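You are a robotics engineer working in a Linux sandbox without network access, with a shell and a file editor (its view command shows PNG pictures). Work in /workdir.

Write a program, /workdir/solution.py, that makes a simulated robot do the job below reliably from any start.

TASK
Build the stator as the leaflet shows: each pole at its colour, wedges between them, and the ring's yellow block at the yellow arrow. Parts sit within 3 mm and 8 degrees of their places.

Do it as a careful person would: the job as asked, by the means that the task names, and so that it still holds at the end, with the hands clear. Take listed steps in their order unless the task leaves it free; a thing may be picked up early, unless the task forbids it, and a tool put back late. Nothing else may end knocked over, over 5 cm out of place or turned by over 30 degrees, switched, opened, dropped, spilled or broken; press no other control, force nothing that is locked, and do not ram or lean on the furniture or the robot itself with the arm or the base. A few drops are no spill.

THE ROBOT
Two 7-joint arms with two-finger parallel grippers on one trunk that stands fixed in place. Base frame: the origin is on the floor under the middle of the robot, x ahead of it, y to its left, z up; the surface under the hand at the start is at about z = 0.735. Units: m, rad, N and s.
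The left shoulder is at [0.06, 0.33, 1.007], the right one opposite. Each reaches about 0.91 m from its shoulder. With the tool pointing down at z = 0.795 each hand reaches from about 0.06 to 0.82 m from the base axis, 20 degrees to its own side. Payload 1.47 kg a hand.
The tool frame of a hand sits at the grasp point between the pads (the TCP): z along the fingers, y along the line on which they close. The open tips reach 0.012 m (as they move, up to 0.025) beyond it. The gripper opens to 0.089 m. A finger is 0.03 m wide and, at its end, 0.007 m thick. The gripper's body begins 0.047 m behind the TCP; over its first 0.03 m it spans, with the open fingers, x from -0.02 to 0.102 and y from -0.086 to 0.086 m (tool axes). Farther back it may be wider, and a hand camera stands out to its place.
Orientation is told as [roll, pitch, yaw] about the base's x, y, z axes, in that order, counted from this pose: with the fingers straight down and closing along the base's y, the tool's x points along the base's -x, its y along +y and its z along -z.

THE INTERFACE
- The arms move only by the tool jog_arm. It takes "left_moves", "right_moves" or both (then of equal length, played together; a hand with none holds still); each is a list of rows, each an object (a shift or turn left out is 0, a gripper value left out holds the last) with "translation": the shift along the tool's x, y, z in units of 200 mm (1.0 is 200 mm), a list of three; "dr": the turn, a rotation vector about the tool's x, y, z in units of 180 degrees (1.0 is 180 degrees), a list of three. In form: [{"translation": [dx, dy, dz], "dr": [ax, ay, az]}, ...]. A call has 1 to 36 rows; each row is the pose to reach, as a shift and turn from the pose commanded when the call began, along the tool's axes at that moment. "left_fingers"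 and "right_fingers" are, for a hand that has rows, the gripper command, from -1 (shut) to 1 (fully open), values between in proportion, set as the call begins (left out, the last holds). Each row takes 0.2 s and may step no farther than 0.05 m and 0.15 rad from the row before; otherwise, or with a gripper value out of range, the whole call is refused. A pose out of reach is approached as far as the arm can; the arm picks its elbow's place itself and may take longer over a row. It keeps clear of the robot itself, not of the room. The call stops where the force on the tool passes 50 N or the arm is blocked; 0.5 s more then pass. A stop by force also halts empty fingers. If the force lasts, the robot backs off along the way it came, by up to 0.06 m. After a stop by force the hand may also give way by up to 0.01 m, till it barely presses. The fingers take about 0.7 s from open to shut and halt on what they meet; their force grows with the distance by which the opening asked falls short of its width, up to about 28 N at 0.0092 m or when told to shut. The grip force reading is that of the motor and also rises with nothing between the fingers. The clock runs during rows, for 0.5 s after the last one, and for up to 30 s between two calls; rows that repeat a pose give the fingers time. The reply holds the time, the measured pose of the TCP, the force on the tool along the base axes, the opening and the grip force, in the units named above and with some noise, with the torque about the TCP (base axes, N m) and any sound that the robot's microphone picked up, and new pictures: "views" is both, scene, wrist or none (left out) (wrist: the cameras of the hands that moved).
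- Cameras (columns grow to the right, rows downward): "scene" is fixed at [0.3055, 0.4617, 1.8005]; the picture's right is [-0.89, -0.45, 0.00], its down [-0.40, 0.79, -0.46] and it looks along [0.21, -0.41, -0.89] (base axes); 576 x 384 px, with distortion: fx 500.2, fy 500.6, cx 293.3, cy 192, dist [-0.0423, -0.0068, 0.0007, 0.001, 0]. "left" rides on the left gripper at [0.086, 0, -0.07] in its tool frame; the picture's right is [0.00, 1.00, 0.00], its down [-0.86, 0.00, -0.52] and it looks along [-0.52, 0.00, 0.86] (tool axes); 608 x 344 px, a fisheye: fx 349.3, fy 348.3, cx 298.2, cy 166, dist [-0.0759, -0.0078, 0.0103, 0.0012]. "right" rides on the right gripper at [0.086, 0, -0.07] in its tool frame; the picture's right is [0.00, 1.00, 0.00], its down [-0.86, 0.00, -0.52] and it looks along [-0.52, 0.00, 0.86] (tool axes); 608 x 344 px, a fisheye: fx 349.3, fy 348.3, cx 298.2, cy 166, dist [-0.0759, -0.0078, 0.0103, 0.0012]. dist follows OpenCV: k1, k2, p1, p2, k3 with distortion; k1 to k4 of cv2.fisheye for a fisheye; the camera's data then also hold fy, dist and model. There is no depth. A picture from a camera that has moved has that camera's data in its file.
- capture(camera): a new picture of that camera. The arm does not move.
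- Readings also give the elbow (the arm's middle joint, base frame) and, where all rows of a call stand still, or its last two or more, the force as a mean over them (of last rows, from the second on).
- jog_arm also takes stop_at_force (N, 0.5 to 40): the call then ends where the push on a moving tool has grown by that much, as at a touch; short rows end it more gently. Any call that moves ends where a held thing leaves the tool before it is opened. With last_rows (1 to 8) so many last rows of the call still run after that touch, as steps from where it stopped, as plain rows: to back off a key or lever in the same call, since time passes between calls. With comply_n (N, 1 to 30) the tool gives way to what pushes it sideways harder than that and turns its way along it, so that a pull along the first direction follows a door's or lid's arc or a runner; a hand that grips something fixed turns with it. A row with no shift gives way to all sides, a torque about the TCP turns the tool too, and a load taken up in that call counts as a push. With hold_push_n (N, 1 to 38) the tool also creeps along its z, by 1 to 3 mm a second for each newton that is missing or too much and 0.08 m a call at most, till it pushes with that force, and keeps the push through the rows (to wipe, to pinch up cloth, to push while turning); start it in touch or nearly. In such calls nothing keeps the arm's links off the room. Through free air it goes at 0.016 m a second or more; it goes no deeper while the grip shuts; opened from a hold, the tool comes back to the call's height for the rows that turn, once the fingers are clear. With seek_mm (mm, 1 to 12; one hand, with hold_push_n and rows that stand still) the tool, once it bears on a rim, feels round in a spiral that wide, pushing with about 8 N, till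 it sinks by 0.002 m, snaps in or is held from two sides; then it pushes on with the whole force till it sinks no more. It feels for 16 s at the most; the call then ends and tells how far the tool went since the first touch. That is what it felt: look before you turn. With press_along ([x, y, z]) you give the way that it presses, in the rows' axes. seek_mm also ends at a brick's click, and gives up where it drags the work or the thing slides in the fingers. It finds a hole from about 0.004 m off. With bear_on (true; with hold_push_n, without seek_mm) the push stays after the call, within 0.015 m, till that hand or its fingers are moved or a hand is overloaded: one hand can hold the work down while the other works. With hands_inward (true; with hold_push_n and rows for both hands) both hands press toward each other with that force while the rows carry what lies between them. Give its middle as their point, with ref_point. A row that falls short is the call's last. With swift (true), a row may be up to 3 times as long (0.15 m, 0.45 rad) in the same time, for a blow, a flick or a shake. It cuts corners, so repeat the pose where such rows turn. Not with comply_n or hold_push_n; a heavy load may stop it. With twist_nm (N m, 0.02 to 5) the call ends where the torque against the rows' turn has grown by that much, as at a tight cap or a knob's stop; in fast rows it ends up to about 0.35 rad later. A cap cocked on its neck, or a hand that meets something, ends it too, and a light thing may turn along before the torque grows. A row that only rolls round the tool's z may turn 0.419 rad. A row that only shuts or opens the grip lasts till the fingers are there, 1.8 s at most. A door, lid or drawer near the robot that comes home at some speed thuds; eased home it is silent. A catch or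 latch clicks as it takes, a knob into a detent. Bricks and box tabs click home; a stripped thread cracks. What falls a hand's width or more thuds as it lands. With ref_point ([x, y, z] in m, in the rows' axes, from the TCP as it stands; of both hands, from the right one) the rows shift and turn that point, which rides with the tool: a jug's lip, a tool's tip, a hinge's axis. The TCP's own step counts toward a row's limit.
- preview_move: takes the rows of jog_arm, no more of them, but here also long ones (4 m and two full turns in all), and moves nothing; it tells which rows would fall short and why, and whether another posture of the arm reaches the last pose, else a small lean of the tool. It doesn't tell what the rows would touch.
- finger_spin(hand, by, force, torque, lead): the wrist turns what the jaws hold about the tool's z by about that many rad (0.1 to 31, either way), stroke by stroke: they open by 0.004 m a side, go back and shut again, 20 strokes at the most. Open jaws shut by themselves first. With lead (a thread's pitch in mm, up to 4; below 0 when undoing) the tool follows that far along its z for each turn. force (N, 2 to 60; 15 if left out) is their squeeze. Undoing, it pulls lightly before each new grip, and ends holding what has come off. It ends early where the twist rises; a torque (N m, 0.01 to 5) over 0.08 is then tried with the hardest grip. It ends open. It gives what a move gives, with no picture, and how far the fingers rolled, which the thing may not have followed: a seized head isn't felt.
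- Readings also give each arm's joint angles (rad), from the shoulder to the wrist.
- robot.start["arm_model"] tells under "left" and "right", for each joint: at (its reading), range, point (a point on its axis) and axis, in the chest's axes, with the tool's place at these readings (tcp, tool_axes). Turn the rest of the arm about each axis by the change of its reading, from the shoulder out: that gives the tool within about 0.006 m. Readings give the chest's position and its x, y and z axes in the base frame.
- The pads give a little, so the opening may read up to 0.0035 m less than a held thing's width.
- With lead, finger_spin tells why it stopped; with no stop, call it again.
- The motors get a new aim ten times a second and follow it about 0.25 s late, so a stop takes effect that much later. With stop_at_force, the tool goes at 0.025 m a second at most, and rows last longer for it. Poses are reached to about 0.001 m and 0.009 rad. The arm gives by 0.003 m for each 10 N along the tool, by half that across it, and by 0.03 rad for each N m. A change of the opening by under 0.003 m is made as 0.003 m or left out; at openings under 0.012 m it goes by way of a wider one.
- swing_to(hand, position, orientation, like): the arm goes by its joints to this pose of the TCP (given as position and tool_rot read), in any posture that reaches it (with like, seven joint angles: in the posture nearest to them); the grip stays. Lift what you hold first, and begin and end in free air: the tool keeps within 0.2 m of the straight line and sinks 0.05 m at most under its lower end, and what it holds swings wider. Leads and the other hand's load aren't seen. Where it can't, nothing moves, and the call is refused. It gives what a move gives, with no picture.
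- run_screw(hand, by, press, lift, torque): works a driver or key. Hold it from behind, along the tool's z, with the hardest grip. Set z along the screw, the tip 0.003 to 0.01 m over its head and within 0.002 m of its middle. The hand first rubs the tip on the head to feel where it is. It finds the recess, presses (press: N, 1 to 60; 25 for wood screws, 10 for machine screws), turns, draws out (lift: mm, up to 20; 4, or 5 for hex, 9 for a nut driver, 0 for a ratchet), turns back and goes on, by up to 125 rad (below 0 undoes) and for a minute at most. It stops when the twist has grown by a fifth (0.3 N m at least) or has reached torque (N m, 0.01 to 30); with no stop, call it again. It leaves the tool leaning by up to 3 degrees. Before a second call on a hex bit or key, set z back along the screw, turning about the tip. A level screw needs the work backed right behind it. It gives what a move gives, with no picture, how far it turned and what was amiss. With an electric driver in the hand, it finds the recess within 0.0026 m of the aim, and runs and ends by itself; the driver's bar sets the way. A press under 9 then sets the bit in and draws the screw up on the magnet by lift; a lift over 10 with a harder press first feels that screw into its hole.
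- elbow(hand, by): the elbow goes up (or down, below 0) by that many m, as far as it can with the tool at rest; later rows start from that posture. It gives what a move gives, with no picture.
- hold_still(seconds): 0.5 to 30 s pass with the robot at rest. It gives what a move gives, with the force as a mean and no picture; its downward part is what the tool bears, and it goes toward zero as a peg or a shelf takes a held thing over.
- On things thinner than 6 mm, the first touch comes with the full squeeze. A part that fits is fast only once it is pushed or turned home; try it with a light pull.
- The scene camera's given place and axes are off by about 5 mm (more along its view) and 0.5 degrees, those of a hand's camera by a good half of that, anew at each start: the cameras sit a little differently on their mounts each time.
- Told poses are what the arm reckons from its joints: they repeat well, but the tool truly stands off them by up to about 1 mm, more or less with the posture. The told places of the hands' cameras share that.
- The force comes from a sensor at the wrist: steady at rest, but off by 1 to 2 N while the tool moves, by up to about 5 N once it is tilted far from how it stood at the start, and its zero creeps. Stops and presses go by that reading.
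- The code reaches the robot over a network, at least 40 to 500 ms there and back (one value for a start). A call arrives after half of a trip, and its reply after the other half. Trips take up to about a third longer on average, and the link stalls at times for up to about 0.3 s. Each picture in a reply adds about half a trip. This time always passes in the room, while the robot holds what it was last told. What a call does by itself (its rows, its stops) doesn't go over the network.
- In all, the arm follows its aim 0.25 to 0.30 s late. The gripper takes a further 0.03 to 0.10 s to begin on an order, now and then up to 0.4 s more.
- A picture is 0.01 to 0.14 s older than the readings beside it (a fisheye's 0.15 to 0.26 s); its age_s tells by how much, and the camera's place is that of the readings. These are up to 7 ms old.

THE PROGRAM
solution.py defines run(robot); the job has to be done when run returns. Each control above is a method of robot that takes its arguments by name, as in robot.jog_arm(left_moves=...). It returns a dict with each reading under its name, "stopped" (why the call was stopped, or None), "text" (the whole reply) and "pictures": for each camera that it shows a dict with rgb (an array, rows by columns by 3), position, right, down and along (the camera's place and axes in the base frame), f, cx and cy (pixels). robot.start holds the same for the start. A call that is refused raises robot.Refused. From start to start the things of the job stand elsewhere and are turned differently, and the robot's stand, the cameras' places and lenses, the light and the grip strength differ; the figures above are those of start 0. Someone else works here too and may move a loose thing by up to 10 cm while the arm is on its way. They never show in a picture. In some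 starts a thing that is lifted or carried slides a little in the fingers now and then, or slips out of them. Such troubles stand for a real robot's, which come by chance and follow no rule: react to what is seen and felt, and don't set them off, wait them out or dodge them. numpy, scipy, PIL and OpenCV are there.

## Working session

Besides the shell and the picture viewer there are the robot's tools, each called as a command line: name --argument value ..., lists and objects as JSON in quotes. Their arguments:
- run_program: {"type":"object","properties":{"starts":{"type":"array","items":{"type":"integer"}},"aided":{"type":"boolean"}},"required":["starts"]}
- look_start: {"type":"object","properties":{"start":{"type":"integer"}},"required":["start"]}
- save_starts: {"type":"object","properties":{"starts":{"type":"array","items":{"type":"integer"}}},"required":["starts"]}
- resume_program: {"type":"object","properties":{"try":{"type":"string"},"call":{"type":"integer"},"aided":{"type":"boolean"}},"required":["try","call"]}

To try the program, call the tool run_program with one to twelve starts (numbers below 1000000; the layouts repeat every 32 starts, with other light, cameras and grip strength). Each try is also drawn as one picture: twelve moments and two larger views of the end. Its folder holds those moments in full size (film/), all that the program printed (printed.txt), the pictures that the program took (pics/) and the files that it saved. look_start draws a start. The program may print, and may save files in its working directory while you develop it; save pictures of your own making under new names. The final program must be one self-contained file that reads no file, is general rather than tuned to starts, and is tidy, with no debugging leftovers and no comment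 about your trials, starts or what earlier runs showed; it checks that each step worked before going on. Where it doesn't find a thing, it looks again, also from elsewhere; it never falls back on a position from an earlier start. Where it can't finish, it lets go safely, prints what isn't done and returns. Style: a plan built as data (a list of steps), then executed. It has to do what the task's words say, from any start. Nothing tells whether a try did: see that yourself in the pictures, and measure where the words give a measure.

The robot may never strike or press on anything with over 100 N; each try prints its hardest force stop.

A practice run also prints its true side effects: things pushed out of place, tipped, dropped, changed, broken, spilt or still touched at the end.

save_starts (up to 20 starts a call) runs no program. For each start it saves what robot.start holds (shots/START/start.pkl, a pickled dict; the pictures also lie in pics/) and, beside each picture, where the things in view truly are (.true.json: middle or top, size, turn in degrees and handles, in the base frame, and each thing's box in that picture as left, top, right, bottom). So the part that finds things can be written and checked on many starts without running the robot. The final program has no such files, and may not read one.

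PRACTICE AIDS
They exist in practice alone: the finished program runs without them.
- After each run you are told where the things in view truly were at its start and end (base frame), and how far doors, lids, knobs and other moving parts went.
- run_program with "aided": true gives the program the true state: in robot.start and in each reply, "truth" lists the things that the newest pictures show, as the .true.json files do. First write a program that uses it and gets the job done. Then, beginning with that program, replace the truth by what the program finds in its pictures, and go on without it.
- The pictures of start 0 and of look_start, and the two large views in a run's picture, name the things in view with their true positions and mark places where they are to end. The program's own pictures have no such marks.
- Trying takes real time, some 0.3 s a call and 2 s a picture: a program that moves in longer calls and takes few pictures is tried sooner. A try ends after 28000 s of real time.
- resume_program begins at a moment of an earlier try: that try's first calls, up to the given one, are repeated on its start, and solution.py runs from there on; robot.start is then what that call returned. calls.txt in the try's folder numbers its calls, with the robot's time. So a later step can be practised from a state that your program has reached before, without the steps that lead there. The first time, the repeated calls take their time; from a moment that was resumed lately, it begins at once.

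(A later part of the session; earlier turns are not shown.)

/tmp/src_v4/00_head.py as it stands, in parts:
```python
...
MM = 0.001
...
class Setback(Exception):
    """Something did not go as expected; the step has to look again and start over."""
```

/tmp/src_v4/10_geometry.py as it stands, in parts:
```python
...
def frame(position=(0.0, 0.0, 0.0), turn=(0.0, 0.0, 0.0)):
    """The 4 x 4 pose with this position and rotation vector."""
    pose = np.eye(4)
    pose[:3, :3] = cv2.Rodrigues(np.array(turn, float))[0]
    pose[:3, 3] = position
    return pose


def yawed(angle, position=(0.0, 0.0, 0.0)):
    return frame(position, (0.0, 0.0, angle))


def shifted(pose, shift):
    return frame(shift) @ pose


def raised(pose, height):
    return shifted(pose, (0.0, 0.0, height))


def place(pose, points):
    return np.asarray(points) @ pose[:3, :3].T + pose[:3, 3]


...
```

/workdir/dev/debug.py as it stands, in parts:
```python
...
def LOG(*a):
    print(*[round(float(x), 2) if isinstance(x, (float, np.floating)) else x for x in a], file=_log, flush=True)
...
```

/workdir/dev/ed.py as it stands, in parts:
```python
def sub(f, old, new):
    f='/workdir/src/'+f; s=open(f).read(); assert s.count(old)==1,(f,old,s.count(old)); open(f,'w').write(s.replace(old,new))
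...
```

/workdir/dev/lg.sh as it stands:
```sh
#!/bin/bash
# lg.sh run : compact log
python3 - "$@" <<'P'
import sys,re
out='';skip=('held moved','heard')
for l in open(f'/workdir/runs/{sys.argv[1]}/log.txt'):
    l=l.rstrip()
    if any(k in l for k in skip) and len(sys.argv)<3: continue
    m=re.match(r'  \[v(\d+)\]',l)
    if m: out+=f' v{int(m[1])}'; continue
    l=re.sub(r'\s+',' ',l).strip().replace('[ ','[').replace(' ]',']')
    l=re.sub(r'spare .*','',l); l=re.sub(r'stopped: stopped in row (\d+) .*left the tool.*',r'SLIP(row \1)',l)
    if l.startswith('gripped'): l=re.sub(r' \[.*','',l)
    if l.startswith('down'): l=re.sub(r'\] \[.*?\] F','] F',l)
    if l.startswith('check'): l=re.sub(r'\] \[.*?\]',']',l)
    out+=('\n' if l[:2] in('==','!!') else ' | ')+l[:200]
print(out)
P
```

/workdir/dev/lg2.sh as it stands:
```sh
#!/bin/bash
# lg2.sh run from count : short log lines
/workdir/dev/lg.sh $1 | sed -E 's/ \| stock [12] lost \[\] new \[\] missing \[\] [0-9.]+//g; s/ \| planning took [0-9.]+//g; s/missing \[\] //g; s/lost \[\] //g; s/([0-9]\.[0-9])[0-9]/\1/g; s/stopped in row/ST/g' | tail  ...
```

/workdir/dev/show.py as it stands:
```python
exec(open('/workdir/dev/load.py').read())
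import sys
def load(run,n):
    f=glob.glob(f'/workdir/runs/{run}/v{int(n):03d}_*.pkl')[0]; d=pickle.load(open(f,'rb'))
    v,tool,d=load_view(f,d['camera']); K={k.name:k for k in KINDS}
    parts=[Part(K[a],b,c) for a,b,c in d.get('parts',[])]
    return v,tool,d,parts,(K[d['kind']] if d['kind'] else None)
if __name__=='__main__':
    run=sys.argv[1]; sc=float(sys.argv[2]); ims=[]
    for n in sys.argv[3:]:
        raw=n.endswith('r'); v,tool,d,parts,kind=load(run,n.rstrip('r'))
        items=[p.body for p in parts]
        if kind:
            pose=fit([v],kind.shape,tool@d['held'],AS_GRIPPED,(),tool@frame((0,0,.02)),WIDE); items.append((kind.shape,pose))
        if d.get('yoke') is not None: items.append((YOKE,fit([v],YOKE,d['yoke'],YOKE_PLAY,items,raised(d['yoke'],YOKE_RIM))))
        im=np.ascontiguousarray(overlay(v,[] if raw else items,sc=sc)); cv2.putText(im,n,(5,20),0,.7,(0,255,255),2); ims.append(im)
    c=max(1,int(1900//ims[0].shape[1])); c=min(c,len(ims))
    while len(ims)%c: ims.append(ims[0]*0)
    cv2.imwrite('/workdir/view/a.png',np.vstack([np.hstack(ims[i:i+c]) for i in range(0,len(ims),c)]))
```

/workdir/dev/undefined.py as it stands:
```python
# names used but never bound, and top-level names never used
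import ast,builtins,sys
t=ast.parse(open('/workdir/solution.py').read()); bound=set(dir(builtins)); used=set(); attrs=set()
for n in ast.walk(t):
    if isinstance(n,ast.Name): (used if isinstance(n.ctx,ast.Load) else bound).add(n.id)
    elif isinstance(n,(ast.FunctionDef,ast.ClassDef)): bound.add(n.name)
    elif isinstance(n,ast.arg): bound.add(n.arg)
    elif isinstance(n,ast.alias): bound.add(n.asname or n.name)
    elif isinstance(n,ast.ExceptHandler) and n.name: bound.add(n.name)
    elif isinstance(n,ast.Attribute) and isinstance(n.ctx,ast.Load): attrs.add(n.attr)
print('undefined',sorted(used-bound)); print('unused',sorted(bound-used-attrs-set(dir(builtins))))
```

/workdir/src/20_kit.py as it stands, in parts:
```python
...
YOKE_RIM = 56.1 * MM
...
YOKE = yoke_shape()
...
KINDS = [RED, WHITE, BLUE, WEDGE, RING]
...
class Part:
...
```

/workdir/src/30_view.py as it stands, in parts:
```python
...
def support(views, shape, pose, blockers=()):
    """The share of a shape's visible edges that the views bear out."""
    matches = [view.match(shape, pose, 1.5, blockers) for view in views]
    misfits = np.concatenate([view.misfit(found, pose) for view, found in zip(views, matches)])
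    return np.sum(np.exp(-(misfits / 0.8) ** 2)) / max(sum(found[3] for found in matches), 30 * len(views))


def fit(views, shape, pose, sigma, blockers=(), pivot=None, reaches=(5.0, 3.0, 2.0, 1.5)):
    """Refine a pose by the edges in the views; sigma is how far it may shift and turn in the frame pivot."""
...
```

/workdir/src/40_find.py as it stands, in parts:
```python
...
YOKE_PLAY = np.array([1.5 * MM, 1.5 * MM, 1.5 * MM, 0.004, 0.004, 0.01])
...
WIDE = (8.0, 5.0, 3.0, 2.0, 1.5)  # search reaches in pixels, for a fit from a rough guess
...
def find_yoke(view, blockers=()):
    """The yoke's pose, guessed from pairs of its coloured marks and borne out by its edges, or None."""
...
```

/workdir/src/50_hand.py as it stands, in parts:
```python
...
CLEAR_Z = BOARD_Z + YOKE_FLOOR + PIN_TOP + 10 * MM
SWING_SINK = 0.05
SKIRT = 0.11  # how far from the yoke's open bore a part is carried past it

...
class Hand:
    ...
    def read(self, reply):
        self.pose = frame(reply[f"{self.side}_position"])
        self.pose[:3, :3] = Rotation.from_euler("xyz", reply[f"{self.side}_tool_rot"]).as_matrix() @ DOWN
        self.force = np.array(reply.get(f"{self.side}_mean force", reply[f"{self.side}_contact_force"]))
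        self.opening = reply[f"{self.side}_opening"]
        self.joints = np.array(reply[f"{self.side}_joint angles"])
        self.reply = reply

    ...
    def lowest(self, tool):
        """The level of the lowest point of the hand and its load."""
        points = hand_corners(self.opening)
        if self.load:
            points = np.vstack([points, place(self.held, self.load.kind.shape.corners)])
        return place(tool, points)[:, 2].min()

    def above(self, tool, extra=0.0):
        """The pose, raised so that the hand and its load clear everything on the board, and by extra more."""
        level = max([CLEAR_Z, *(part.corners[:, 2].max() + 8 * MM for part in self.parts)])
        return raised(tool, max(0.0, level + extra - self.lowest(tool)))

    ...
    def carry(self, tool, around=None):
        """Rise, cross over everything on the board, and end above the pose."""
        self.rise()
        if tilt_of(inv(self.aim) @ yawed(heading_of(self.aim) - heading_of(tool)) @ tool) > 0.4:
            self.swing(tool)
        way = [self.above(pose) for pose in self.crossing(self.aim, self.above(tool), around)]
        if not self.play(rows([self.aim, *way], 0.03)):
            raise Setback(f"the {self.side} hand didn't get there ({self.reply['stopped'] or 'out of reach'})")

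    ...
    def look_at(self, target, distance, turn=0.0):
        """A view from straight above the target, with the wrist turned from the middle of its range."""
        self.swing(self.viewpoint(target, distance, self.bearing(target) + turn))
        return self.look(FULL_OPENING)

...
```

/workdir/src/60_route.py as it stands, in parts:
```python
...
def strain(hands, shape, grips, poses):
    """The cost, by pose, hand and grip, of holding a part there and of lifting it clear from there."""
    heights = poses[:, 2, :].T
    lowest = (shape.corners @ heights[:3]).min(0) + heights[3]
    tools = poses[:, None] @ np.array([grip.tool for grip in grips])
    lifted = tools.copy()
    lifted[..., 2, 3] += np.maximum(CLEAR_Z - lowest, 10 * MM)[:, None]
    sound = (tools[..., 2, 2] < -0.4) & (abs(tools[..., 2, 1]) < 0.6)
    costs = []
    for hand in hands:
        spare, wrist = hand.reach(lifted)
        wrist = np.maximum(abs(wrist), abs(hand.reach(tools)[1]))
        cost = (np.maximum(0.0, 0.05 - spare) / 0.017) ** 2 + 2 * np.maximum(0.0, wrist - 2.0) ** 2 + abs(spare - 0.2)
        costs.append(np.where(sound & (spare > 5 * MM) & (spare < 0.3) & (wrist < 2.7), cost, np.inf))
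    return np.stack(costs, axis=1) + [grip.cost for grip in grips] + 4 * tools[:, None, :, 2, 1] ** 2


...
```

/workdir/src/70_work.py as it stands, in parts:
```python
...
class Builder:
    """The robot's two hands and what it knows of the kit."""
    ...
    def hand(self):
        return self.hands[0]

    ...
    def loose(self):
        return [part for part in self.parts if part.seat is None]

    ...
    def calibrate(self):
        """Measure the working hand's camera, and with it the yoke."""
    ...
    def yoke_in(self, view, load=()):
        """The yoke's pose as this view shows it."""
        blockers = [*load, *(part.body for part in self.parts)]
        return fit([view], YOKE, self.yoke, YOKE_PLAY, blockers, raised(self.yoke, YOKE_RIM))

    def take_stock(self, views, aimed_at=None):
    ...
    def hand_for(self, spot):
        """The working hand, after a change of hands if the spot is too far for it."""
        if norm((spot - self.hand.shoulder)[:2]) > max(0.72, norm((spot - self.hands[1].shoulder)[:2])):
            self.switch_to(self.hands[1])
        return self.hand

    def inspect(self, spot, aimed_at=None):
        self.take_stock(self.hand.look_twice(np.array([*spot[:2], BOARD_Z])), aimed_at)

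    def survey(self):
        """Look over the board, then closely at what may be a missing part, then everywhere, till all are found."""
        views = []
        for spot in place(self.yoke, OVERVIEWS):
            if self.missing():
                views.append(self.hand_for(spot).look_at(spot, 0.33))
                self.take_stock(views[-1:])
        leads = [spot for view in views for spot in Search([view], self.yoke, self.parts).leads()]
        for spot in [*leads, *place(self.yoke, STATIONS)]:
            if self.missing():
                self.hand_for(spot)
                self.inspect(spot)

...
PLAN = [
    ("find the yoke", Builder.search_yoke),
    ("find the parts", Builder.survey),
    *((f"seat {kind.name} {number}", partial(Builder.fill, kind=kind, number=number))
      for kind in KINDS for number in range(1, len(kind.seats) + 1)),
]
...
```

```bash
cd /workdir && cat src/10_geometry.py; cat dev/ed.py dev/build.sh dev/stress.py; grep -h "lost \['" runs/013*/log.txt runs/022*/log.txt | cut -c1-200
```

```text
# ---------------------------------------------------------------- geometry

def frame(position=(0.0, 0.0, 0.0), turn=(0.0, 0.0, 0.0)):
    """The 4 x 4 pose with this position and rotation vector."""
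    pose = np.eye(4)
    pose[:3, :3] = cv2.Rodrigues(np.array(turn, float))[0]
    pose[:3, 3] = position
    return pose


def yawed(angle, position=(0.0, 0.0, 0.0)):
    return frame(position, (0.0, 0.0, angle))


def shifted(pose, shift):
    return frame(shift) @ pose


def raised(pose, height):
    return shifted(pose, (0.0, 0.0, height))


def place(pose, points):
    return np.asarray(points) @ pose[:3, :3].T + pose[:3, 3]


def turn_of(pose):
    return Rotation.from_matrix(pose[:3, :3]).as_rotvec()


def yaw_of(pose):
    return np.arctan2(pose[1, 0], pose[0, 0])


def tilt_of(pose):
    return np.arccos(np.clip(pose[2, 2], -1.0, 1.0))


def wrap(angle):
    return (angle + np.pi) % (2 * np.pi) - np.pi


def unit(vectors):
    return vectors / (norm(vectors, axis=-1, keepdims=True) + 1e-12)


def ticks(first, last, step):
    """Evenly spaced values from first to last, no more than step apart."""
    return np.linspace(first, last, int(np.ceil(abs(last - first) / step - 1e-9)) + 1)


def least_squares(residuals, start, sigma, scale, rounds=3):
    """Robust Gauss-Newton fit of parameters whose prior is zero with the spread sigma."""
    x = np.array(start, float)
    for _ in range(rounds):
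        error = residuals(x)
        slope = np.array([(residuals(x + step) - error) / 1e-5 for step in 1e-5 * np.eye(len(x))]).T
        weighted = slope.T / (1.0 + (error / scale) ** 2) ** 2 / (2.0 * scale) ** 2
        x -= np.linalg.solve(weighted @ slope + np.diag(sigma ** -2.0), weighted @ error + x / sigma ** 2)
    return x


class Solid:
    """A convex piece of a thing, given by its corners in mm."""

    def __init__(self, corners, stuff, outlined=True):
        self.corners = np.array(corners, float) * MM
        self.middle = self.corners.mean(0)
        self.stuff = stuff
        self.outlined = outlined
        self.hull = ConvexHull(self.corners)
        self.planes = np.unique(self.hull.equations.round(6), axis=0)

    def edges(self):
        """Each edge as its two ends and the normals of its two faces."""
        hull = self.hull
        for i, others in enumerate(hull.neighbors):
            for j in others[others > i]:
                normals = hull.equations[[i, j], :3]
                if normals[0] @ normals[1] < 0.9995:
                    yield *self.corners[np.intersect1d(hull.simplices[i], hull.simplices[j])], *normals

    def skin(self, spacing):
        """Points spread evenly over the faces."""
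        triangles = self.corners[self.hull.simplices]
        area = np.cumsum(norm(np.cross(triangles[:, 1] - triangles[:, 0], triangles[:, 2] - triangles[:, 0]), axis=1))
        index = np.arange(max(4, int(area[-1] / 2 / spacing ** 2))) + 0.5
        chosen = triangles[np.searchsorted(area, index / len(index) * area[-1])]
        u, v = np.sqrt(index * 0.754878 % 1.0), index * 0.569840 % 1.0
        return np.einsum("nk,nkd->nd", np.c_[1 - u, u * (1 - v), u * v], chosen)


class Shape:
    """Convex solids and drawn lines (in mm), sampled for comparison with pictures."""

    def __init__(self, solids, lines=(), spacing=1.5 * MM, grain=2.5 * MM):
        self.solids = solids
        self.stuffs = {solid.stuff for solid in solids}
        self.corners = np.vstack([solid.corners for solid in solids])
        self.middle = (self.corners.min(0) + self.corners.max(0)) / 2
        self.radius = norm(self.corners - self.middle, axis=1).max()
        most = max(len(solid.planes) for solid in solids)
        self.planes = np.array([np.resize(solid.planes, (most, 4)) for solid in solids])

        edges = [edge for solid in solids if solid.outlined for edge in solid.edges()]
        for line in lines:
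            edges += [(a * MM, b * MM, UP, -UP) for a, b in zip(line[:-1], line[1:])]
        rows = []
        for a, b, first, second in edges:
            count = max(1, round(norm(b - a) / spacing))
            rows += [(a + (b - a) * (k + 0.5) / count, unit(b - a), first, second) for k in range(count)]
        self.edge, self.edge_way, first, second = np.array(rows).reshape(-1, 4, 3).transpose(1, 0, 2)
        self.edge_faces = np.array([first, second])
        self.edge_sharp = np.sum(first * second, axis=1) < 0.75

        self.skin = np.vstack([self.corners, *(solid.skin(grain) for solid in solids)])

    def distance(self, points):
        """Signed distance of points from the shape (too small off its corners)."""
        return (self.planes[..., :3] @ points.T + self.planes[..., 3:]).max(1).min(0)

    def hides(self, points, eye, margin):
        """Which points the shape, grown by margin, hides from the eye."""
        at_eye = (self.planes[..., :3] @ eye + self.planes[..., 3] - margin)[..., None]
        at_point = self.planes[..., :3] @ points.T + self.planes[..., 3:] - margin
        crossing = at_eye / (at_eye - at_point + 1e-15)
        enters = np.where(at_eye > 0, np.where(at_point < 0, crossing, 2.0), 0.0).max(1)
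        leaves = np.where((at_eye <= 0) & (at_point > 0), crossing, 1.0).min(1)
        return (enters < leaves).any(0)

    def edges_shown(self, eye):
        """Indices of the edge samples that show from the eye: outlines and sharp creases."""
        facing = np.sum(self.edge_faces * (eye - self.edge), axis=2) > 0
        index = np.flatnonzero((facing[0] != facing[1]) | (facing[0] & self.edge_sharp))
        return index[~self.hides(self.edge[index], eye, -0.05 * MM)]


def box(xs, half_width, zs):
    return [(x, y, z) for x in xs for y in (-half_width, half_width) for z in zs]


def mirrored(outline, zs):
    """The corners of an upright prism whose (x, y) outline is mirrored in y."""
    return [(x, side * y, z) for x, y in outline for side in (-1, 1) for z in zs]


def circle(radius, z, count, middle=(0.0, 0.0)):
    angle = np.linspace(0.0, 2 * np.pi, count + 1)
    return np.c_[middle[0] + radius * np.cos(angle), middle[1] + radius * np.sin(angle), np.full(count + 1, z)]


def spun(points, degrees):
    return place(yawed(np.radians(degrees)), np.array(points, float))


def tube(inner, outer, zs, count, stuff):
    """A tube as sectors, with flat inner faces at the distance inner from the axis."""
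    half = np.pi / count
    outline = [(inner, inner * np.tan(half)), (outer * np.cos(half), outer * np.sin(half)), (outer, 0.0)]
    return [Solid(spun(mirrored(outline, zs), 360 * k / count), stuff, False) for k in range(count)]
def sub(f, old, new):
    f='/workdir/src/'+f; s=open(f).read(); assert s.count(old)==1,(f,old,s.count(old)); open(f,'w').write(s.replace(old,new))
def cut(f, a, b, new=''):
    f='/workdir/src/'+f; s=open(f).read(); i=s.index(a); j=s.index(b,i) if b else len(s); open(f,'w').write(s[:i]+new+s[j:])
#!/bin/bash
# build.sh [extra files appended]
cd /workdir; python3 - "$@" <<'P'
import glob,sys
parts=[open(f).read().strip('\n') for f in sorted(glob.glob('src/*.py'))+sys.argv[1:]]
open('solution.py','w').write('\n\n\n'.join(parts)+'\n')
P
_rng = [None]; _dropped = set(); DROP = 0.5
_insert = Builder.insert
def insert(self, seat):
    h = self.hand; kind = h.load.kind
    if _rng[0] is None: _rng[0] = np.random.default_rng(int(np.asarray(h.robot.start["pictures"]["scene"]["rgb"], np.int64).sum()) + SEED)
    rng = _rng[0]; key = (kind.name, len(free_seats(self.parts, kind)))
    if key not in _dropped:
        _dropped.add(key)
        if rng.random() < (0.9 if kind is RING else DROP):
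            tool = self.yoke @ kind.seats[seat] @ inv(h.held)
            h.rise()
            way = rows([h.aim, *[h.above(p) for p in h.crossing(h.aim, h.above(tool), self.yoke[:3, 3])]], 0.03)
            way = way + [way[-1]] * 8
            k = int(rng.integers(1, len(way) - 6))
            LOG("  FORCED DROP at row", k, "of", len(way) - 8)
            h.play(way[:k]); load, h.load = h.load, None
            h.play(way[k:k + 4], h.opening + 8 * MM); h.set_fingers(0.0); h.load = load
            h.mind_load()
    return _insert(self, seat)
Builder.insert = insert
SEED = 0
  stock 1 lost ['wedge'] new [('wedge', [652, -250, 780], 0)] missing [] 0.47
  stock 1 lost ['wedge'] new [('wedge', [652, -250, 780], 0)] missing [] 0.5
  stock 2 lost ['wedge'] new [('wedge', [676, -56, 801], 0)] missing [] 0.81
  stock 1 lost ['white pole', 'blue pole'] new [('white pole', [704, 194, 785], 0), ('blue pole', [720, 104, 785], 0)] missing [] 0.91
  stock 1 lost ['wedge'] new [('wedge', [586, -198, 779], 3)] missing [] 0.62
  stock 1 lost ['wedge'] new [('wedge', [594, 208, 779], 0)] missing [] 0.3
  stock 1 lost ['red pole'] new [('red pole', [571, 166, 785], 0)] missing [] 0.5
  stock 1 lost ['red pole', 'white pole'] new [('red pole', [728, 166, 784], 0), ('white pole', [642, 244, 784], 0)] missing [] 0.57
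  stock 1 lost ['ring'] new [('ring', [675, -318, 767], 0)] missing [] 0.35
  stock 1 lost ['blue pole'] new [('blue pole', [614, 191, 784], 0)] missing [] 0.27
```

```bash
cd /workdir && cat dev/th.py; cp -r src /tmp/src_v5
```

```text
# th.py : in-hand merits over saved views
exec(open('/workdir/dev/show.py').read().split("if __name__")[0])
import re,collections
res=collections.defaultdict(list)
for run in sorted(glob.glob('/workdir/runs/0'+(sys.argv[1] if len(sys.argv)>1 else '2*'))):
    L=open(run+'/log.txt').read()
    for n,m in re.findall(r'\[v(\d+)\] t=[\d.]+\n  in hand ([\d.]+)',L):
        if float(m)>0.52: continue
        v,tool,d,parts,kind=load(run.split('/')[-1],n); pose=fit([v],kind.shape,tool@d['held'],AS_GRIPPED,(),tool@frame((0,0,.02)))
        print(run.split('/')[-1],n,kind.name,'was',m,'now',round(merit(v,kind,pose),2),'support',round(support([v],kind.shape,pose),2),'lean',round(np.degrees(np.pi-tilt_of(d['held']))))
```

```bash
cd /workdir && export OMP_NUM_THREADS=1 && sed -n 1,40p dev/show.py && cat > dev/ty.py <<'EOF'
# ty.py pattern : support of the yoke in the in-hand and check views, with the yoke believed elsewhere
exec(open('/workdir/dev/show.py').read().split("if __name__")[0])
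import re,collections
res=collections.defaultdict(list); rng=np.random.default_rng(0)
for run in sorted(glob.glob('/workdir/runs/0'+sys.argv[1])):
    L=open(run+'/log.txt').read()
    for n,what in re.findall(r'\[v(\d+)\] t=[\d.]+\n  (in hand|check)',L):
        v,tool,d,parts,kind=load(run.split('/')[-1],n)
        blockers=[p.body for p in parts]+([(kind.shape,tool@d['held'])] if kind else [])
        if norm((tool-d['yoke'])[:2,3])>0.09: continue
        ref=None
        for off in (0,2,4,6,10,30):
            a=rng.uniform(0,6.3); y0=shifted(d['yoke'],np.array([np.cos(a),np.sin(a),0])*off*MM)
            y=fit([v],YOKE,y0,YOKE_PLAY,blockers,raised(y0,YOKE_RIM))
            if ref is None: ref=y
            s=support([v],YOKE,y,blockers); res[off].append((s,norm((y-ref)[:3,3])/MM))
            if off==0 and s<0.45: print(run,n,what,round(s,2))
for off,r in res.items():
    r=np.array(r); bad=r[:,1]>1.0
    print(off,len(r),'support pct',np.percentile(r[:,0],[0,1,10,50,90,100]).round(2),'bad share',bad.mean().round(2),'support of bad',np.percentile(r[bad,0],[0,50,90,100]).round(2) if bad.any() else '')
EOF
time python dev/ty.py '22*'
```

```text
exec(open('/workdir/dev/load.py').read())
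import sys
def load(run,n):
    f=glob.glob(f'/workdir/runs/{run}/v{int(n):03d}_*.pkl')[0]; d=pickle.load(open(f,'rb'))
    v,tool,d=load_view(f,d['camera']); K={k.name:k for k in KINDS}
    parts=[Part(K[a],b,c) for a,b,c in d.get('parts',[])]
    return v,tool,d,parts,(K[d['kind']] if d['kind'] else None)
if __name__=='__main__':
    run=sys.argv[1]; sc=float(sys.argv[2]); ims=[]
    for n in sys.argv[3:]:
        raw=n.endswith('r'); v,tool,d,parts,kind=load(run,n.rstrip('r'))
        items=[p.body for p in parts]
        if kind:
            pose=fit([v],kind.shape,tool@d['held'],AS_GRIPPED,(),tool@frame((0,0,.02)),WIDE); items.append((kind.shape,pose))
        if d.get('yoke') is not None: items.append((YOKE,fit([v],YOKE,d['yoke'],YOKE_PLAY,items,raised(d['yoke'],YOKE_RIM))))
        im=np.ascontiguousarray(overlay(v,[] if raw else items,sc=sc)); cv2.putText(im,n,(5,20),0,.7,(0,255,255),2); ims.append(im)
    c=max(1,int(1900//ims[0].shape[1])); c=min(c,len(ims))
    while len(ims)%c: ims.append(ims[0]*0)
    cv2.imwrite('/workdir/view/a.png',np.vstack([np.hstack(ims[i:i+c]) for i in range(0,len(ims),c)]))
0 324 support pct [0.71 0.75 0.8  0.86 0.9  0.93] bad share 0.0 support of bad 
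2 324 support pct [0.26 0.38 0.78 0.86 0.9  0.93] bad share 0.02 support of bad [0.26 0.39 0.59 0.6 ]
4 324 support pct [0.17 0.22 0.31 0.78 0.9  0.93] bad share 0.46 support of bad [0.17 0.45 0.62 0.76]
6 324 support pct [0.08 0.09 0.14 0.26 0.42 0.9 ] bad share 0.98 support of bad [0.08 0.26 0.39 0.71]
10 324 support pct [0.06 0.09 0.12 0.18 0.28 0.46] bad share 1.0 support of bad [0.06 0.18 0.28 0.46]
30 324 support pct [0.04 0.04 0.06 0.1  0.17 0.34] bad share 1.0 support of bad [0.04 0.1  0.17 0.34]
real	1m1.406s
user	1m1.042s
sys	0m0.224s
```

```bash
cd /workdir && export OMP_NUM_THREADS=1 && python - <<'EOF'
s=open('dev/ty.py').read()
s=s.replace("        ref=None\n","        ref=fit([v],YOKE,d['yoke'],YOKE_PLAY,blockers,raised(d['yoke'],YOKE_RIM))\n").replace("y=fit([v],YOKE,y0,YOKE_PLAY,blockers,raised(y0,YOKE_RIM))","y=fit([v],YOKE,y0,YOKE_PLAY,blockers,raised(y0,YOKE_RIM),(12.0,*WIDE))").replace("s<0.45","s<0.65")
s+="print('at 0: dev from ref',np.percentile(np.array(res[0])[:,1],[50,90,99,100]).round(2))\n"
open('dev/ty.py','w').write(s)
EOF
python dev/ty.py '22*' & python dev/ty.py '2[01]*' > /tmp/ty2.txt; wait; cat /tmp/ty2.txt
```

```text
0 324 support pct [0.71 0.75 0.8  0.86 0.9  0.93] bad share 0.0 support of bad 
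2 324 support pct [0.71 0.75 0.8  0.86 0.9  0.93] bad share 0.0 support of bad 
4 324 support pct [0.71 0.75 0.8  0.86 0.9  0.93] bad share 0.0 support of bad 
6 324 support pct [0.16 0.25 0.78 0.86 0.9  0.93] bad share 0.07 support of bad [0.16 0.32 0.39 0.62]
10 324 support pct [0.08 0.1  0.14 0.21 0.3  0.88] bad share 0.99 support of bad [0.08 0.21 0.3  0.5 ]
30 324 support pct [0.04 0.04 0.06 0.1  0.18 0.34] bad share 1.0 support of bad [0.04 0.1  0.18 0.34]
at 0: dev from ref [0.   0.01 0.02 0.02]
0 288 support pct [0.73 0.75 0.79 0.87 0.9  0.92] bad share 0.0 support of bad 
2 288 support pct [0.73 0.75 0.79 0.87 0.9  0.92] bad share 0.0 support of bad 
4 288 support pct [0.38 0.75 0.79 0.87 0.9  0.91] bad share 0.0 support of bad [0.38 0.38 0.38 0.38]
6 288 support pct [0.11 0.24 0.77 0.86 0.9  0.91] bad share 0.06 support of bad [0.11 0.33 0.52 0.54]
10 288 support pct [0.09 0.1  0.13 0.21 0.31 0.83] bad share 0.99 support of bad [0.09 0.21 0.31 0.54]
30 288 support pct [0.03 0.04 0.06 0.1  0.17 0.37] bad share 1.0 support of bad [0.03 0.1  0.17 0.37]
at 0: dev from ref [0.   0.01 0.01 0.02]
```

```bash
cd /workdir && python - <<'EOF'
exec(open('dev/ed.py').read())
sub('70_work.py','''        return fit([view], YOKE, self.yoke, YOKE_PLAY, blockers, raised(self.yoke, YOKE_RIM))
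''','''        yoke = fit([view], YOKE, self.yoke, YOKE_PLAY, blockers, raised(self.yoke, YOKE_RIM), (12.0, *WIDE))
        if support([view], YOKE, yoke, blockers) < 0.5:
            raise Setback("the yoke isn't where it was")
        return yoke

    def check_yoke(self):
        """If the yoke has been pushed, measure it anew and forget where the loose parts were."""
        yoke = find_yoke(self.hand.look_at(self.yoke[:3, 3], 0.33), [part.body for part in self.parts])
        if yoke is not None and abs(place(yoke, YOKE.corners) - place(self.yoke, YOKE.corners))[:, :2].max() > 4 * MM:
            self.yoke = yoke
            self.parts[:] = [Part(part.kind, yoke @ part.kind.seats[part.seat], part.seat)
                             for part in self.parts if part.seat is not None]
            self.calibrate()
''')
sub('70_work.py','''            self.hand_for(spot)
            self.inspect(spot)
            self.survey()
            for part in self.loose():''','''            self.check_yoke()
            self.hand_for(spot)
            self.inspect(spot)
            self.survey()
            for part in self.loose():''')
sub('50_hand.py','''SWING_SINK = 0.05
''','''SAG = 12 * MM  # how far a part may slide down in the fingers on its way
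SWING_SINK = 0.05
''')
sub('50_hand.py','''        return raised(tool, max(0.0, level + extra - self.lowest(tool)))''','''        return raised(tool, max(0.0, level + extra + (SAG if self.load else 0.0) - self.lowest(tool)))''')
sub('60_route.py','np.maximum(CLEAR_Z - lowest, 10 * MM)','np.maximum(CLEAR_Z + SAG - lowest, 10 * MM)')
sub('50_hand.py',"or 'out of reach'","or 'it fell short'")
EOF
cat dev/t5.py | head -60; grep -n "didn't get there" -B3 -A3 runs/01[0-3]*/log.txt | grep -v ring | cut -c1-260 | head -40
```

```text
exec(open('/workdir/dev/load.py').read())
import json,sys
for s in map(int,sys.argv[1:] or range(32)):
    class R: start=pickle.load(open(f'shots/{s}/start.pkl','rb'))
    things={}
    for f in glob.glob(f'shots/{s}/pics/*.true.json'):
        for t in json.load(open(f))['things']: things[t['name'],tuple(t['centre'])]=t
    yoke,parts=truth_parts(things.values())
    if len(parts)<13: print(s,'only',len(parts))
    if yoke is None: yoke=frame([p for p in parts if p.kind is RING][0].pose[:3,3]-(0.07,-0.215,0.01))
    hands=[Hand(R,x,parts) for x in('left','right')]; out=[]; t=time.time()
    for kind in [RED,RED,WHITE,WHITE,BLUE,BLUE]+[WEDGE]*6+[RING]:
        for k in range(3):
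            m=next_move(hands,yoke,parts,kind,None)
            if m is None: out.append('NONE'); break
            hands.sort(key=lambda h:h is not m.hand)
            sp=min(m.hand.reach(raised(p@m.grip.tool,CLEAR_Z-p[2,3]))[0] for p in (m.part.pose,m.target))
            out.append(f"{m.hand.side[0]}{np.degrees(np.arccos(-m.grip.tool[2,2])):.0f}"+(f"({sp/MM:.0f})" if sp<.025 else '')+('*' if m.seat is None else ''))
            m.part.seat=m.seat; m.part.pose=m.target if m.seat is None else yoke@kind.seats[m.seat]
            if m.seat is not None: break
    print(s,yoke[:2,3].round(2),' '.join(out),round(time.time()-t))
runs/013_start107/log.txt-106-  down [-0.2 -0.3 15.9] [0.5 1.9 0.1] F [-0.1  0.2 -0. ] False spare 195.76 [ 1.   0.5 -0.6  2.  -0.4  0.5  1.3]
runs/013_start107/log.txt-107-  [v036] t=314.7
runs/013_start107/log.txt-108-  check [ 0.1 -0.4  4.7] [10.2  1.1  3.6] 0.59
runs/013_start107/log.txt:109:!! seat wedge 4: the left hand didn't get there (out of reach) [624.9 141.8 872.7] 321.4
runs/013_start107/log.txt-110-  [v037] t=328.2
runs/013_start107/log.txt-111-  stock 2 lost [] new [] missing [] 0.05
runs/013_start107/log.txt-112-  [v038] t=334.1
--
runs/013_start119/log.txt-127-  down [ 0.3 -0.2 15.7] [ 0.2 -2.6  2. ] F [-0.3  0.2  0.4] False spare 117.98 [ 0.6  0.6 -0.1  1.6 -0.7  0.7  1.5]
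runs/013_start119/log.txt-128-  [v044] t=352.4
runs/013_start119/log.txt-129-  check [ 0.1 -0.4 15.7] [10.5 -1.3  1.2] 0.57
runs/013_start119/log.txt:130:!! seat wedge 5: the right hand didn't get there (out of reach) [673.1 -54.6 877.8] 358.4
runs/013_start119/log.txt-131-  [v045] t=364.5
runs/013_start119/log.txt-132-  stock 2 lost ['wedge'] new [('wedge', [676, -56, 801], 0)] missing [] 0.81
runs/013_start119/log.txt-133-  [v046] t=370.3
```

```bash
cd /workdir && export OMP_NUM_THREADS=1 && cat dev/load.py | head -20; dev/build.sh dev/debug.py; (python dev/t5.py $(seq 0 15) > /tmp/a.txt &  python dev/t5.py $(seq 16 31) > /tmp/b.txt; wait); cat /tmp/a.txt /tmp/b.txt
```

```text
import glob,pickle,time
def LOG(*a): pass
for f in sorted(glob.glob('/workdir/src/*.py')): exec(compile(open(f).read(),f,'exec'))
def truth_parts(truth):
    parts=[];yoke=None
    for t in truth:
        n=t['name']
        if 'yoke' in n: yoke=yawed(np.radians(t['yaw']+90),(t['centre'][0],t['centre'][1],BOARD_Z)); continue
        k=[k for k in KINDS if (k.name.split()[0] in n and 'pole' in n and 'pole' in k.name) or (k.name==n.split()[-1])]
        if k:
            parts.append(Part(k[0],yawed(np.radians(t['yaw']+90),(t['centre'][0],t['centre'][1],t['foot_top_z'][0]))))
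    return yoke,parts
def overlay(v,items,sc=2,gm=0.8):
    im=cv2.resize((255*(v.rgb/255).clip(0,1)**gm).astype(np.uint8),None,fx=sc,fy=sc,interpolation=cv2.INTER_CUBIC)
    for k,(sh,T) in enumerate(items):
        i=sh.edges_shown(place(inv(T),v.eye)); P=place(T,sh.edge[i]); P=P[v.open_to(P,items[:k]+items[k+1:])]
        for u in v.project(P): cv2.circle(im,tuple(np.round(((u+.5)*sc-.5)*16).astype(int)),10,(0,255,255),-1,cv2.LINE_AA,4)
    return im[:,:,::-1]
def reply_pose(d,side):
    p=frame(d[side+'_position']); p[:3,:3]=Rotation.from_euler('xyz',d[side+'_tool_rot']).as_matrix()@DOWN; return p
0 [0.6  0.05] l0 l10 l0 l0 l0 l10 l0 l0 l20 l0 l20 l30 l30 2
1 [0.65 0.  ] l0 l20 l20 l10 l0 l20 l20 l20 r0 r0 r20 r40 r0 4
2 [ 0.6  -0.05] l0 l20 l10 l10 l10 r10 r0 r0 r0 r0 r0 r0 r0 2
3 [ 0.6  -0.05] l0 l10 l10 l20 l0 l20 l20 l20 l30 r0 r0 r0 r0 2
4 [ 0.65 -0.05] l10 l30 l20 l30 l10 l20 l20 l30 r0 r0 r20 r30 r0 4
5 [ 0.6 -0.1] l10 l30 l10 l30 l10 l20 l20 r0 r0 r0 r0 r0 r0 3
6 [ 0.7 -0.1] r20 l40 l30 l20* r30 r30 r40 r0 r0 r20 r20 r30 r40(23) r0 5
7 [0.65 0.1 ] l0 l10 l0 l30 l0 l10 l0 l0 l20 l20 l20 r20 r20 2
8 [0.6 0. ] l0 l10 l0 l10 l10 l0(25) l0 l20 l20 l30 r0 r0 r0 2
9 [0.65 0.1 ] l0 l10 l10 l10 l10 l30 l0 l0 l20 l20 l20 r20 r20 2
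10 [0.6 0. ] l10 l10 l0 l10 l10 l10 l0 l20 l20 l30 r0 r0 r0 2
11 [0.65 0.1 ] l0 l10 l0 l20 l10 l30 l0 l0 l20 l20 l20 r20 r20 2
12 [0.6 0. ] l0 l10 l10 l10 l10 l0(25) l0 l20 l20 l30 r0 r0 r0 2
13 [0.65 0.1 ] l0 l10 l10 l20 l10 l30 l0 l0 l20 l20 l20 r20 r20 2
14 [0.6 0. ] l0 l10 l10 l10 l0 l10 l0 l20 l20 l30 r0 r0 r0 2
15 [0.65 0.  ] l10 l20 l10 l20 l10 l0* l20 l20 l20 r0 r0 r20 r40 r0 6
16 [ 0.7  -0.05] l20 l40(22) l20 l30 l20 l0* l30 l30 r0 r20 r20 r20 r40(17) r10 17
17 [0.6 0. ] l10 l10 l0 l10 l10 l10 l0 l20 l20 l30 r0 r0 r0 2
18 [ 0.7  -0.05] l30 l30 l40 l10* l30 l20 l30 l30 r0 r20 r20 r20 r40(16) r10 17
19 [0.65 0.  ] l10 l20 l20 l10 l10 l0* l20 l20 l20 r0 r0 r20 r40 r0 6
20 [0.65 0.  ] l10 l20 l20 l10 l10 l0* l20 l20 l20 r0 r0 r20 r40 r0 6
21 [ 0.6  -0.05] l0 l20 l0 l20 l10 r10 r0 r0 r0 r0 r0 r0 r0 2
22 [0.65 0.1 ] l0 l30 l0 l20 l0 l10 l0 l0 l20 l20 l20 r20 r20 2
23 [ 0.65 -0.1 ] l20 r40 l20 l40 l10 l0* l30 l30 r0 r0 r0 r0 r20 r0 6
24 [0.6 0. ] l0 l10 l0 l10 l0 l10 l0 l20 l20 l30 r0 r0 r0 2
25 [0.65 0.05] l0 l10 l10 l10 l10 l0* l10 l20 l0 l20 l30 l30 r20 r10 6
26 [0.6 0. ] l0 l10 l0 l10 l10 l0(25) l0 l20 l20 l30 r0 r0 r0 2
27 [ 0.6  -0.05] l0 l20 l10 l20 l0 l20 l20 l20 l30 r0 r0 r0 r0 2
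28 [ 0.65 -0.05] l10 l30 l20 l30 l10 l20 l20 l30 r0 r0 r20 r30 r0 4
29 [ 0.7  -0.05] l30 l30 l20 l30 l20 l30 l30 r0 r20 r20 r20 r40(16) r10 16
30 [ 0.7  -0.05] l40 l40(22) l30 l10* l30 l20 l0* l30 l30 r0 r20 r20 r20 r40(16) r10 19
31 [0.6 0. ] l0 l10 l0 l10 l10 l10 l0 l20 l20 l30 r0 r0 r0 2
```

```bash
cd /workdir && cat > dev/stress3.py <<'EOF'
_fill = Builder.fill; _calls = [0]
def fill(self, kind, number):
    _calls[0] += 1
    if _calls[0] in (3, 9, 13):
        rng = np.random.default_rng(int(np.asarray(self.hand.robot.start["pictures"]["scene"]["rgb"], np.int64).sum()) + _calls[0])
        a = rng.uniform(0, 6.3); size = rng.choice([0.005, 0.012, 0.04])
        push = yawed(rng.normal(0, size), self.yoke[:3, 3] + size * np.array([np.cos(a), np.sin(a), 0])) @ frame(-self.yoke[:3, 3])
        LOG("== PUSH", size * 1000, "yoke was", self.yoke[:3, 3] * 1000)
        self.yoke = push @ self.yoke
        for p in self.parts: p.pose = push @ p.pose
    return _fill(self, kind, number)
Builder.fill = fill
PLAN[2:] = [(f"seat {kind.name} {number}", partial(Builder.fill, kind=kind, number=number)) for kind in KINDS for number in range(1, len(kind.seats) + 1)]
EOF
dev/build.sh dev/debug.py dev/stress3.py; python dev/undefined.py
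```

```text
undefined []
unused ['_']
```

run_program --starts '[325,350,336,323]'

```text
start 325: the program ran to its end; ended at 712 s after 322 calls; force stops 0; side effects: none; picture: runs/024_start325/film.png
truly, at the start (base frame, m): red wound pole middle [0.518, 0.065, 0.784], turned -90.0 degrees; green slot wedge middle [0.487, -0.25, 0.78], turned -90.0 degrees; white wound pole middle [0.607, 0.142, 0.784], turned 0.0 degrees; green slot wedge middle [0.487, -0.312, 0.78], turned -90.0 degrees; blue wound pole middle [0.529, 0.147, 0.784], turned 117.0 degrees; green slot wedge middle [0.487, -0.374, 0.78], turned -90.0 degrees; red wound pole middle [0.694, 0.075, 0.784], turned -100.0 degrees; green slot wedge middle [0.552, -0.25, 0.78], turned -90.0 degrees; white wound pole middle [0.697, 0.142, 0.784], turned 0.0 degrees; green slot wedge middle [0.552, -0.312, 0.78], turned -90.0 degrees; blue wound pole middle [0.605, 0.065, 0.784], turned 90.0 degrees; green slot wedge middle [0.552, -0.374, 0.78], turned -90.0 degrees; connection ring middle [0.672, -0.315, 0.767], turned -90.0 degrees; stator yoke middle [0.602, -0.1, 0.775], turned -90.0 degrees; stator kit board middle [0.602, -0.1, 0.757], turned -90.0 degrees
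truly, at the end (base frame, m): red wound pole middle [0.56, -0.124, 0.796], turned 120.0 degrees; green slot wedge middle [0.627, -0.057, 0.792], turned -30.0 degrees; white wound pole middle [0.602, -0.148, 0.796], turned -180.0 degrees; green slot wedge middle [0.552, -0.1, 0.792], turned 90.0 degrees; blue wound pole middle [0.644, -0.124, 0.796], turned -120.0 degrees; green slot wedge middle [0.577, -0.056, 0.792], turned 30.0 degrees; red wound pole middle [0.644, -0.076, 0.796], turned -60.0 degrees; green slot wedge middle [0.627, -0.143, 0.792], turned -150.0 degrees; white wound pole middle [0.602, -0.051, 0.796], turned 0.0 degrees; green slot wedge middle [0.577, -0.143, 0.792], turned 150.0 degrees; blue wound pole middle [0.56, -0.076, 0.796], turned 60.0 degrees; green slot wedge middle [0.652, -0.1, 0.792], turned -91.0 degrees; connection ring middle [0.603, -0.099, 0.835], turned -90.0 degrees
seat white pole 1: the white pole slipped out of the fingers
seat wedge 2: the yoke isn't where it was
seat wedge 5: the yoke isn't where it was
The stator is built.

start 350: the program ran to its end; ended at 857 s after 429 calls; force stops 0; side effects: none; picture: runs/024_start350/film.png
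truly, at the start (base frame, m): red wound pole middle [0.6, 0.101, 0.784], turned 24.0 degrees; green slot wedge middle [0.587, -0.2, 0.78], turned -90.0 degrees; white wound pole middle [0.707, 0.192, 0.784], turned 0.0 degrees; green slot wedge middle [0.587, -0.262, 0.78], turned -90.0 degrees; blue wound pole middle [0.615, 0.19, 0.784], turned 90.0 degrees; green slot wedge middle [0.587, -0.324, 0.78], turned -90.0 degrees; red wound pole middle [0.798, 0.115, 0.784], turned -90.0 degrees; green slot wedge middle [0.652, -0.2, 0.78], turned -90.0 degrees; white wound pole middle [0.797, 0.192, 0.784], turned 0.0 degrees; green slot wedge middle [0.652, -0.262, 0.78], turned -90.0 degrees; blue wound pole middle [0.705, 0.115, 0.784], turned 90.0 degrees; green slot wedge middle [0.652, -0.324, 0.78], turned -90.0 degrees; connection ring middle [0.772, -0.265, 0.767], turned -90.0 degrees
truly, at the end (base frame, m): red wound pole middle [0.66, -0.074, 0.796], turned 120.0 degrees; green slot wedge middle [0.727, -0.092, 0.792], turned -150.0 degrees; white wound pole middle [0.702, -0.098, 0.796], turned 180.0 degrees; green slot wedge middle [0.678, -0.093, 0.792], turned 150.0 degrees; blue wound pole middle [0.744, -0.074, 0.796], turned -120.0 degrees; green slot wedge middle [0.677, -0.007, 0.792], turned 30.0 degrees; red wound pole middle [0.744, -0.025, 0.796], turned -60.0 degrees; green slot wedge middle [0.752, -0.05, 0.792], turned -90.0 degrees; white wound pole middle [0.702, -0.001, 0.796], turned 0.0 degrees; green slot wedge middle [0.652, -0.05, 0.792], turned 90.0 degrees; blue wound pole middle [0.66, -0.026, 0.796], turned 60.0 degrees; green slot wedge middle [0.726, -0.006, 0.792], turned -30.0 degrees; connection ring middle [0.702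, -0.05, 0.835], turned -90.0 degrees
seat white pole 1: the yoke isn't where it was
seat blue pole 2: the blue pole slipped out of the fingers
seat blue pole 2: the blue pole slipped out of the fingers
seat blue pole 2: the yoke isn't where it was
The stator is built.

start 336: the program ran to its end; ended at 920 s after 467 calls; force stops 0; side effects: none; picture: runs/024_start336/film.png
truly, at the start (base frame, m): red wound pole middle [0.618, 0.115, 0.784], turned -90.0 degrees; green slot wedge middle [0.587, -0.2, 0.78], turned -90.0 degrees; white wound pole middle [0.707, 0.192, 0.784], turned 0.0 degrees; green slot wedge middle [0.587, -0.262, 0.78], turned -90.0 degrees; blue wound pole middle [0.615, 0.19, 0.784], turned 90.0 degrees; green slot wedge middle [0.587, -0.324, 0.78], turned -90.0 degrees; red wound pole middle [0.798, 0.115, 0.784], turned -90.0 degrees; green slot wedge middle [0.652, -0.2, 0.78], turned -90.0 degrees; white wound pole middle [0.782, 0.199, 0.784], turned -179.0 degrees; green slot wedge middle [0.652, -0.262, 0.78], turned -90.0 degrees; blue wound pole middle [0.705, 0.115, 0.784], turned 90.0 degrees; green slot wedge middle [0.652, -0.324, 0.78], turned -90.0 degrees; connection ring middle [0.772, -0.265, 0.767], turned -90.0 degrees; stator yoke middle [0.702, -0.05, 0.775], turned -90.0 degrees; stator kit board middle [0.702, -0.05, 0.757], turned -90.0 degrees
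truly, at the end (base frame, m): red wound pole middle [0.66, -0.074, 0.796], turned 120.0 degrees; green slot wedge middle [0.727, -0.007, 0.792], turned -30.0 degrees; white wound pole middle [0.702, -0.001, 0.796], turned 0.0 degrees; green slot wedge middle [0.727, -0.093, 0.792], turned 28.0 degrees; blue wound pole middle [0.744, -0.074, 0.796], turned -120.0 degrees; green slot wedge middle [0.652, -0.05, 0.792], turned 90.0 degrees; red wound pole middle [0.744, -0.026, 0.796], turned -60.0 degrees; green slot wedge middle [0.677, -0.092, 0.792], turned -30.0 degrees; white wound pole middle [0.702, -0.098, 0.796], turned -180.0 degrees; green slot wedge middle [0.752, -0.05, 0.792], turned -90.0 degrees; blue wound pole middle [0.66, -0.026, 0.796], turned 60.0 degrees; green slot wedge middle [0.677, -0.007, 0.792], turned 30.0 degrees; connection ring middle [0.703, -0.05, 0.835], turned -90.0 degrees
seat red pole 1: the red pole slipped out of the fingers
seat red pole 2: the yoke isn't where it was
seat wedge 4: the wedge slipped out of the fingers
seat wedge 4: the yoke isn't where it was
seat wedge 4: the wedge slipped out of the fingers
The stator is built.

start 323: the program ran to its end; ended at 615 s after 314 calls; force stops 0; side effects: none; picture: runs/024_start323/film.png
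truly, at the start (base frame, m): red wound pole middle [0.518, 0.115, 0.784], turned -90.0 degrees; green slot wedge middle [0.487, -0.2, 0.78], turned -90.0 degrees; white wound pole middle [0.607, 0.192, 0.784], turned 0.0 degrees; green slot wedge middle [0.487, -0.262, 0.78], turned -90.0 degrees; blue wound pole middle [0.501, 0.178, 0.784], turned 14.0 degrees; green slot wedge middle [0.487, -0.324, 0.78], turned -90.0 degrees; red wound pole middle [0.687, 0.122, 0.784], turned -18.0 degrees; green slot wedge middle [0.552, -0.2, 0.78], turned -90.0 degrees; white wound pole middle [0.697, 0.192, 0.784], turned 0.0 degrees; green slot wedge middle [0.552, -0.262, 0.78], turned -90.0 degrees; blue wound pole middle [0.622, 0.129, 0.784], turned -107.0 degrees; green slot wedge middle [0.552, -0.324, 0.78], turned -90.0 degrees; connection ring middle [0.672, -0.265, 0.767], turned -90.0 degrees; stator yoke middle [0.602, -0.05, 0.775], turned -90.0 degrees; stator kit board middle [0.602, -0.05, 0.757], turned -90.0 degrees
truly, at the end (base frame, m): red wound pole middle [0.56, -0.074, 0.796], turned 120.0 degrees; green slot wedge middle [0.627, -0.007, 0.792], turned -30.0 degrees; white wound pole middle [0.602, -0.098, 0.796], turned 180.0 degrees; green slot wedge middle [0.652, -0.049, 0.792], turned -90.0 degrees; blue wound pole middle [0.56, -0.025, 0.796], turned 60.0 degrees; green slot wedge middle [0.553, -0.05, 0.792], turned 90.0 degrees; red wound pole middle [0.644, -0.025, 0.796], turned -60.0 degrees; green slot wedge middle [0.577, -0.006, 0.792], turned 30.0 degrees; white wound pole middle [0.602, -0.001, 0.796], turned 0.0 degrees; green slot wedge middle [0.627, -0.093, 0.792], turned -150.0 degrees; blue wound pole middle [0.644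, -0.074, 0.796], turned -120.0 degrees; green slot wedge middle [0.577, -0.093, 0.792], turned 151.0 degrees; connection ring middle [0.602, -0.05, 0.835], turned -90.0 degrees
seat wedge 1: the wedge isn't in its seat
seat wedge 6: the yoke isn't where it was
seat wedge 6: the wedge isn't in its seat
The stator is built.
```

```bash
cd /workdir && dev/lg2.sh 024_start323 1 400 520 | tail -n +9
```

```text
== wedge left 1 0.4 lean 20.1 [487.3 -200.4 780.8] tilt 0.1 gripcost 0.1 gap 6.0 -> [630. -10.2 775.] 0 | gripped 16.1 15.6 v34 | in hand 0.7 | down [0. -0.4 16.4] F [1. -0.5 -0.1] False  v35 | check [-0.3 0.1 18.] 0.1
!! seat wedge 1: the wedge isn't in its seat [626.3 -7.4 875.1] 271.5 v36 v37 v38 v39 v40 v41 | stock 2 new [('wedge', [627, -7, 792], 0)] missing ['wedge', 'ring'] 0.6 v42 | stock 1 new [] missing ['wedge', 'ring'] 0.0 v43 | stock 1 new [('wedge', [487, -262, 780], 0), ('wedge', [487, -324, 780], 0), ('wedge', [552, -200, 780], 0), ('ring', [672, -265, 767], 0)] missing ['wedge'] 0.7 v44 v45 | stock 2 new [('wedge', [552, -324, 780], 0), ('wedge', [552, -262, 780], 0)] 1.0 v46 | check [0.1 -0.1 0.4] 0.5
== PUSH 5.0 yoke was [602. -49.8 747.6] v47 | sight 0.3 | weak 0.4 | weak 0.1 | weak 0.3 | weak 0.2 | stock 1 lost ['wedge', 'wedge', 'ring', 'wedge', 'wedge'] new [('wedge', [552, -262, 780], 0), ('wedge', [552, -324, 780], 0), ('wedge', [487, -262, 780], 0), ('wedge', [487, -324, 780], 0), ('ring',  v48 v49 v50 | sight 0.7
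== wedge left 2 0.7 lean 20.1 [551.8 -199.8 778.5] tilt 0.1 gripcost 0.1 gap 6.0 -> [576.4 -2.2 775.6] 0 | gripped 15.6 15.6 v51 | in hand 0.7 | down [0.6 -0.4 15.7] F [0.3 -0.2 -0.4] False  v52 | check [0.2 -0.1 0.2] 0.6 v53 | sight 0.7
== wedge left 0 0.8 lean 20.1 [486.8 -262.1 779.2] tilt 0.1 gripcost 0.1 gap 6.0 -> [650.4 -44.9 775.6] 0 | gripped 16.1 15.6 v54 | in hand 0.7 | down [0.2 0. 16.1] F [0.3 0.5 -0.2] False  v55 | check [0. -0.1 1.7] 0.6 v56 | sight 0.6
== wedge right 5 0.1 lean 0.2 [551.7 -262.4 778.1] tilt 0.2 gripcost 0.0 gap 6.0 -> [625.7 -87.6 775.6] 0 | gripped 16.1 15.6 v57 | in hand 0.6 | down [-0.1 -0.4 15.8] F [0.3 -0.6 0.2] False  v58 | check [0.1 -0. 0.7] 0.4 v59 | sight 0.6
== wedge right 4 0.1 lean 0.2 [551.5 -324.1 777.8] tilt 0.2 gripcost 0.0 gap 6.0 -> [576.4 -87.6 775.7] 0 | gripped 16.1 15.6 v60 | in hand 0.6 | down [-0.3 -0.1 16.5] F [0.9 -0.6 1.] False  v61 | check [0.1 0.2 0.6] 0.5
== PUSH 5.0 yoke was [601. -44.9 747.6] v62 | sight 0.4 | stock 1 lost ['wedge'] new [('wedge', [487, -324, 780], 0)] 0.1 v63 v64 v65 | sight 0.7
== wedge right 3 0.1 lean 0.0 [487.2 -324.3 780.7] tilt 0.0 gripcost 0.0 gap 6.0 -> [552.8 -40.1 775.7] 0 | gripped 16.1 15.6 v66 | in hand 0.6
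!! seat wedge 6: the yoke isn't where it was [552.8 -40.3 931.8] 483.9 v67 v68 v69 v70 v71 v72 | stock 2 new [] missing ['wedge', 'ring'] 0.0 v73 | stock 1 new [] missing ['wedge', 'ring'] 0.0 v74 | stock 1 new [('wedge', [487, -323, 780], 0), ('ring', [672, -264, 767], 0)] 0.3 v75 | sight 0.6
== wedge right 3 0.1 lean 0.0 [487.1 -323.2 779.9] tilt 0.0 gripcost 0.0 gap 6.0 -> [552.8 -49.5 775.6] 0 | gripped 15.6 15.6 v76 | in hand 0.6 | down [-0.4 -0.2 16.3] F [0.4 0.6 0.4] False  v77 | check [-0. 0. 11.3] 0.2
!! seat wedge 6: the wedge isn't in its seat [552.5 -49.8 873.2] 563.3 v78 v79 v80 | stock 2 new [('wedge', [553, -50, 792], 0)] 0.6 v81 | check [-0.1 -0.4 1.] 0.5 v82 | sight 0.7
== ring right 0 0.1 lean 0.0 [671.8 -264.9 766.1] tilt 0.0 gripcost 0.0 gap 6.0 -> [602.1 -49.5 824.4] 0 | gripped 17.9 17.6 v83 | in hand 0.6 | down [0.7 0.2 0.5] F [-1.3 -1.3 3.7] False  v84 | check [0.3 0. 0.7] 0.6
```

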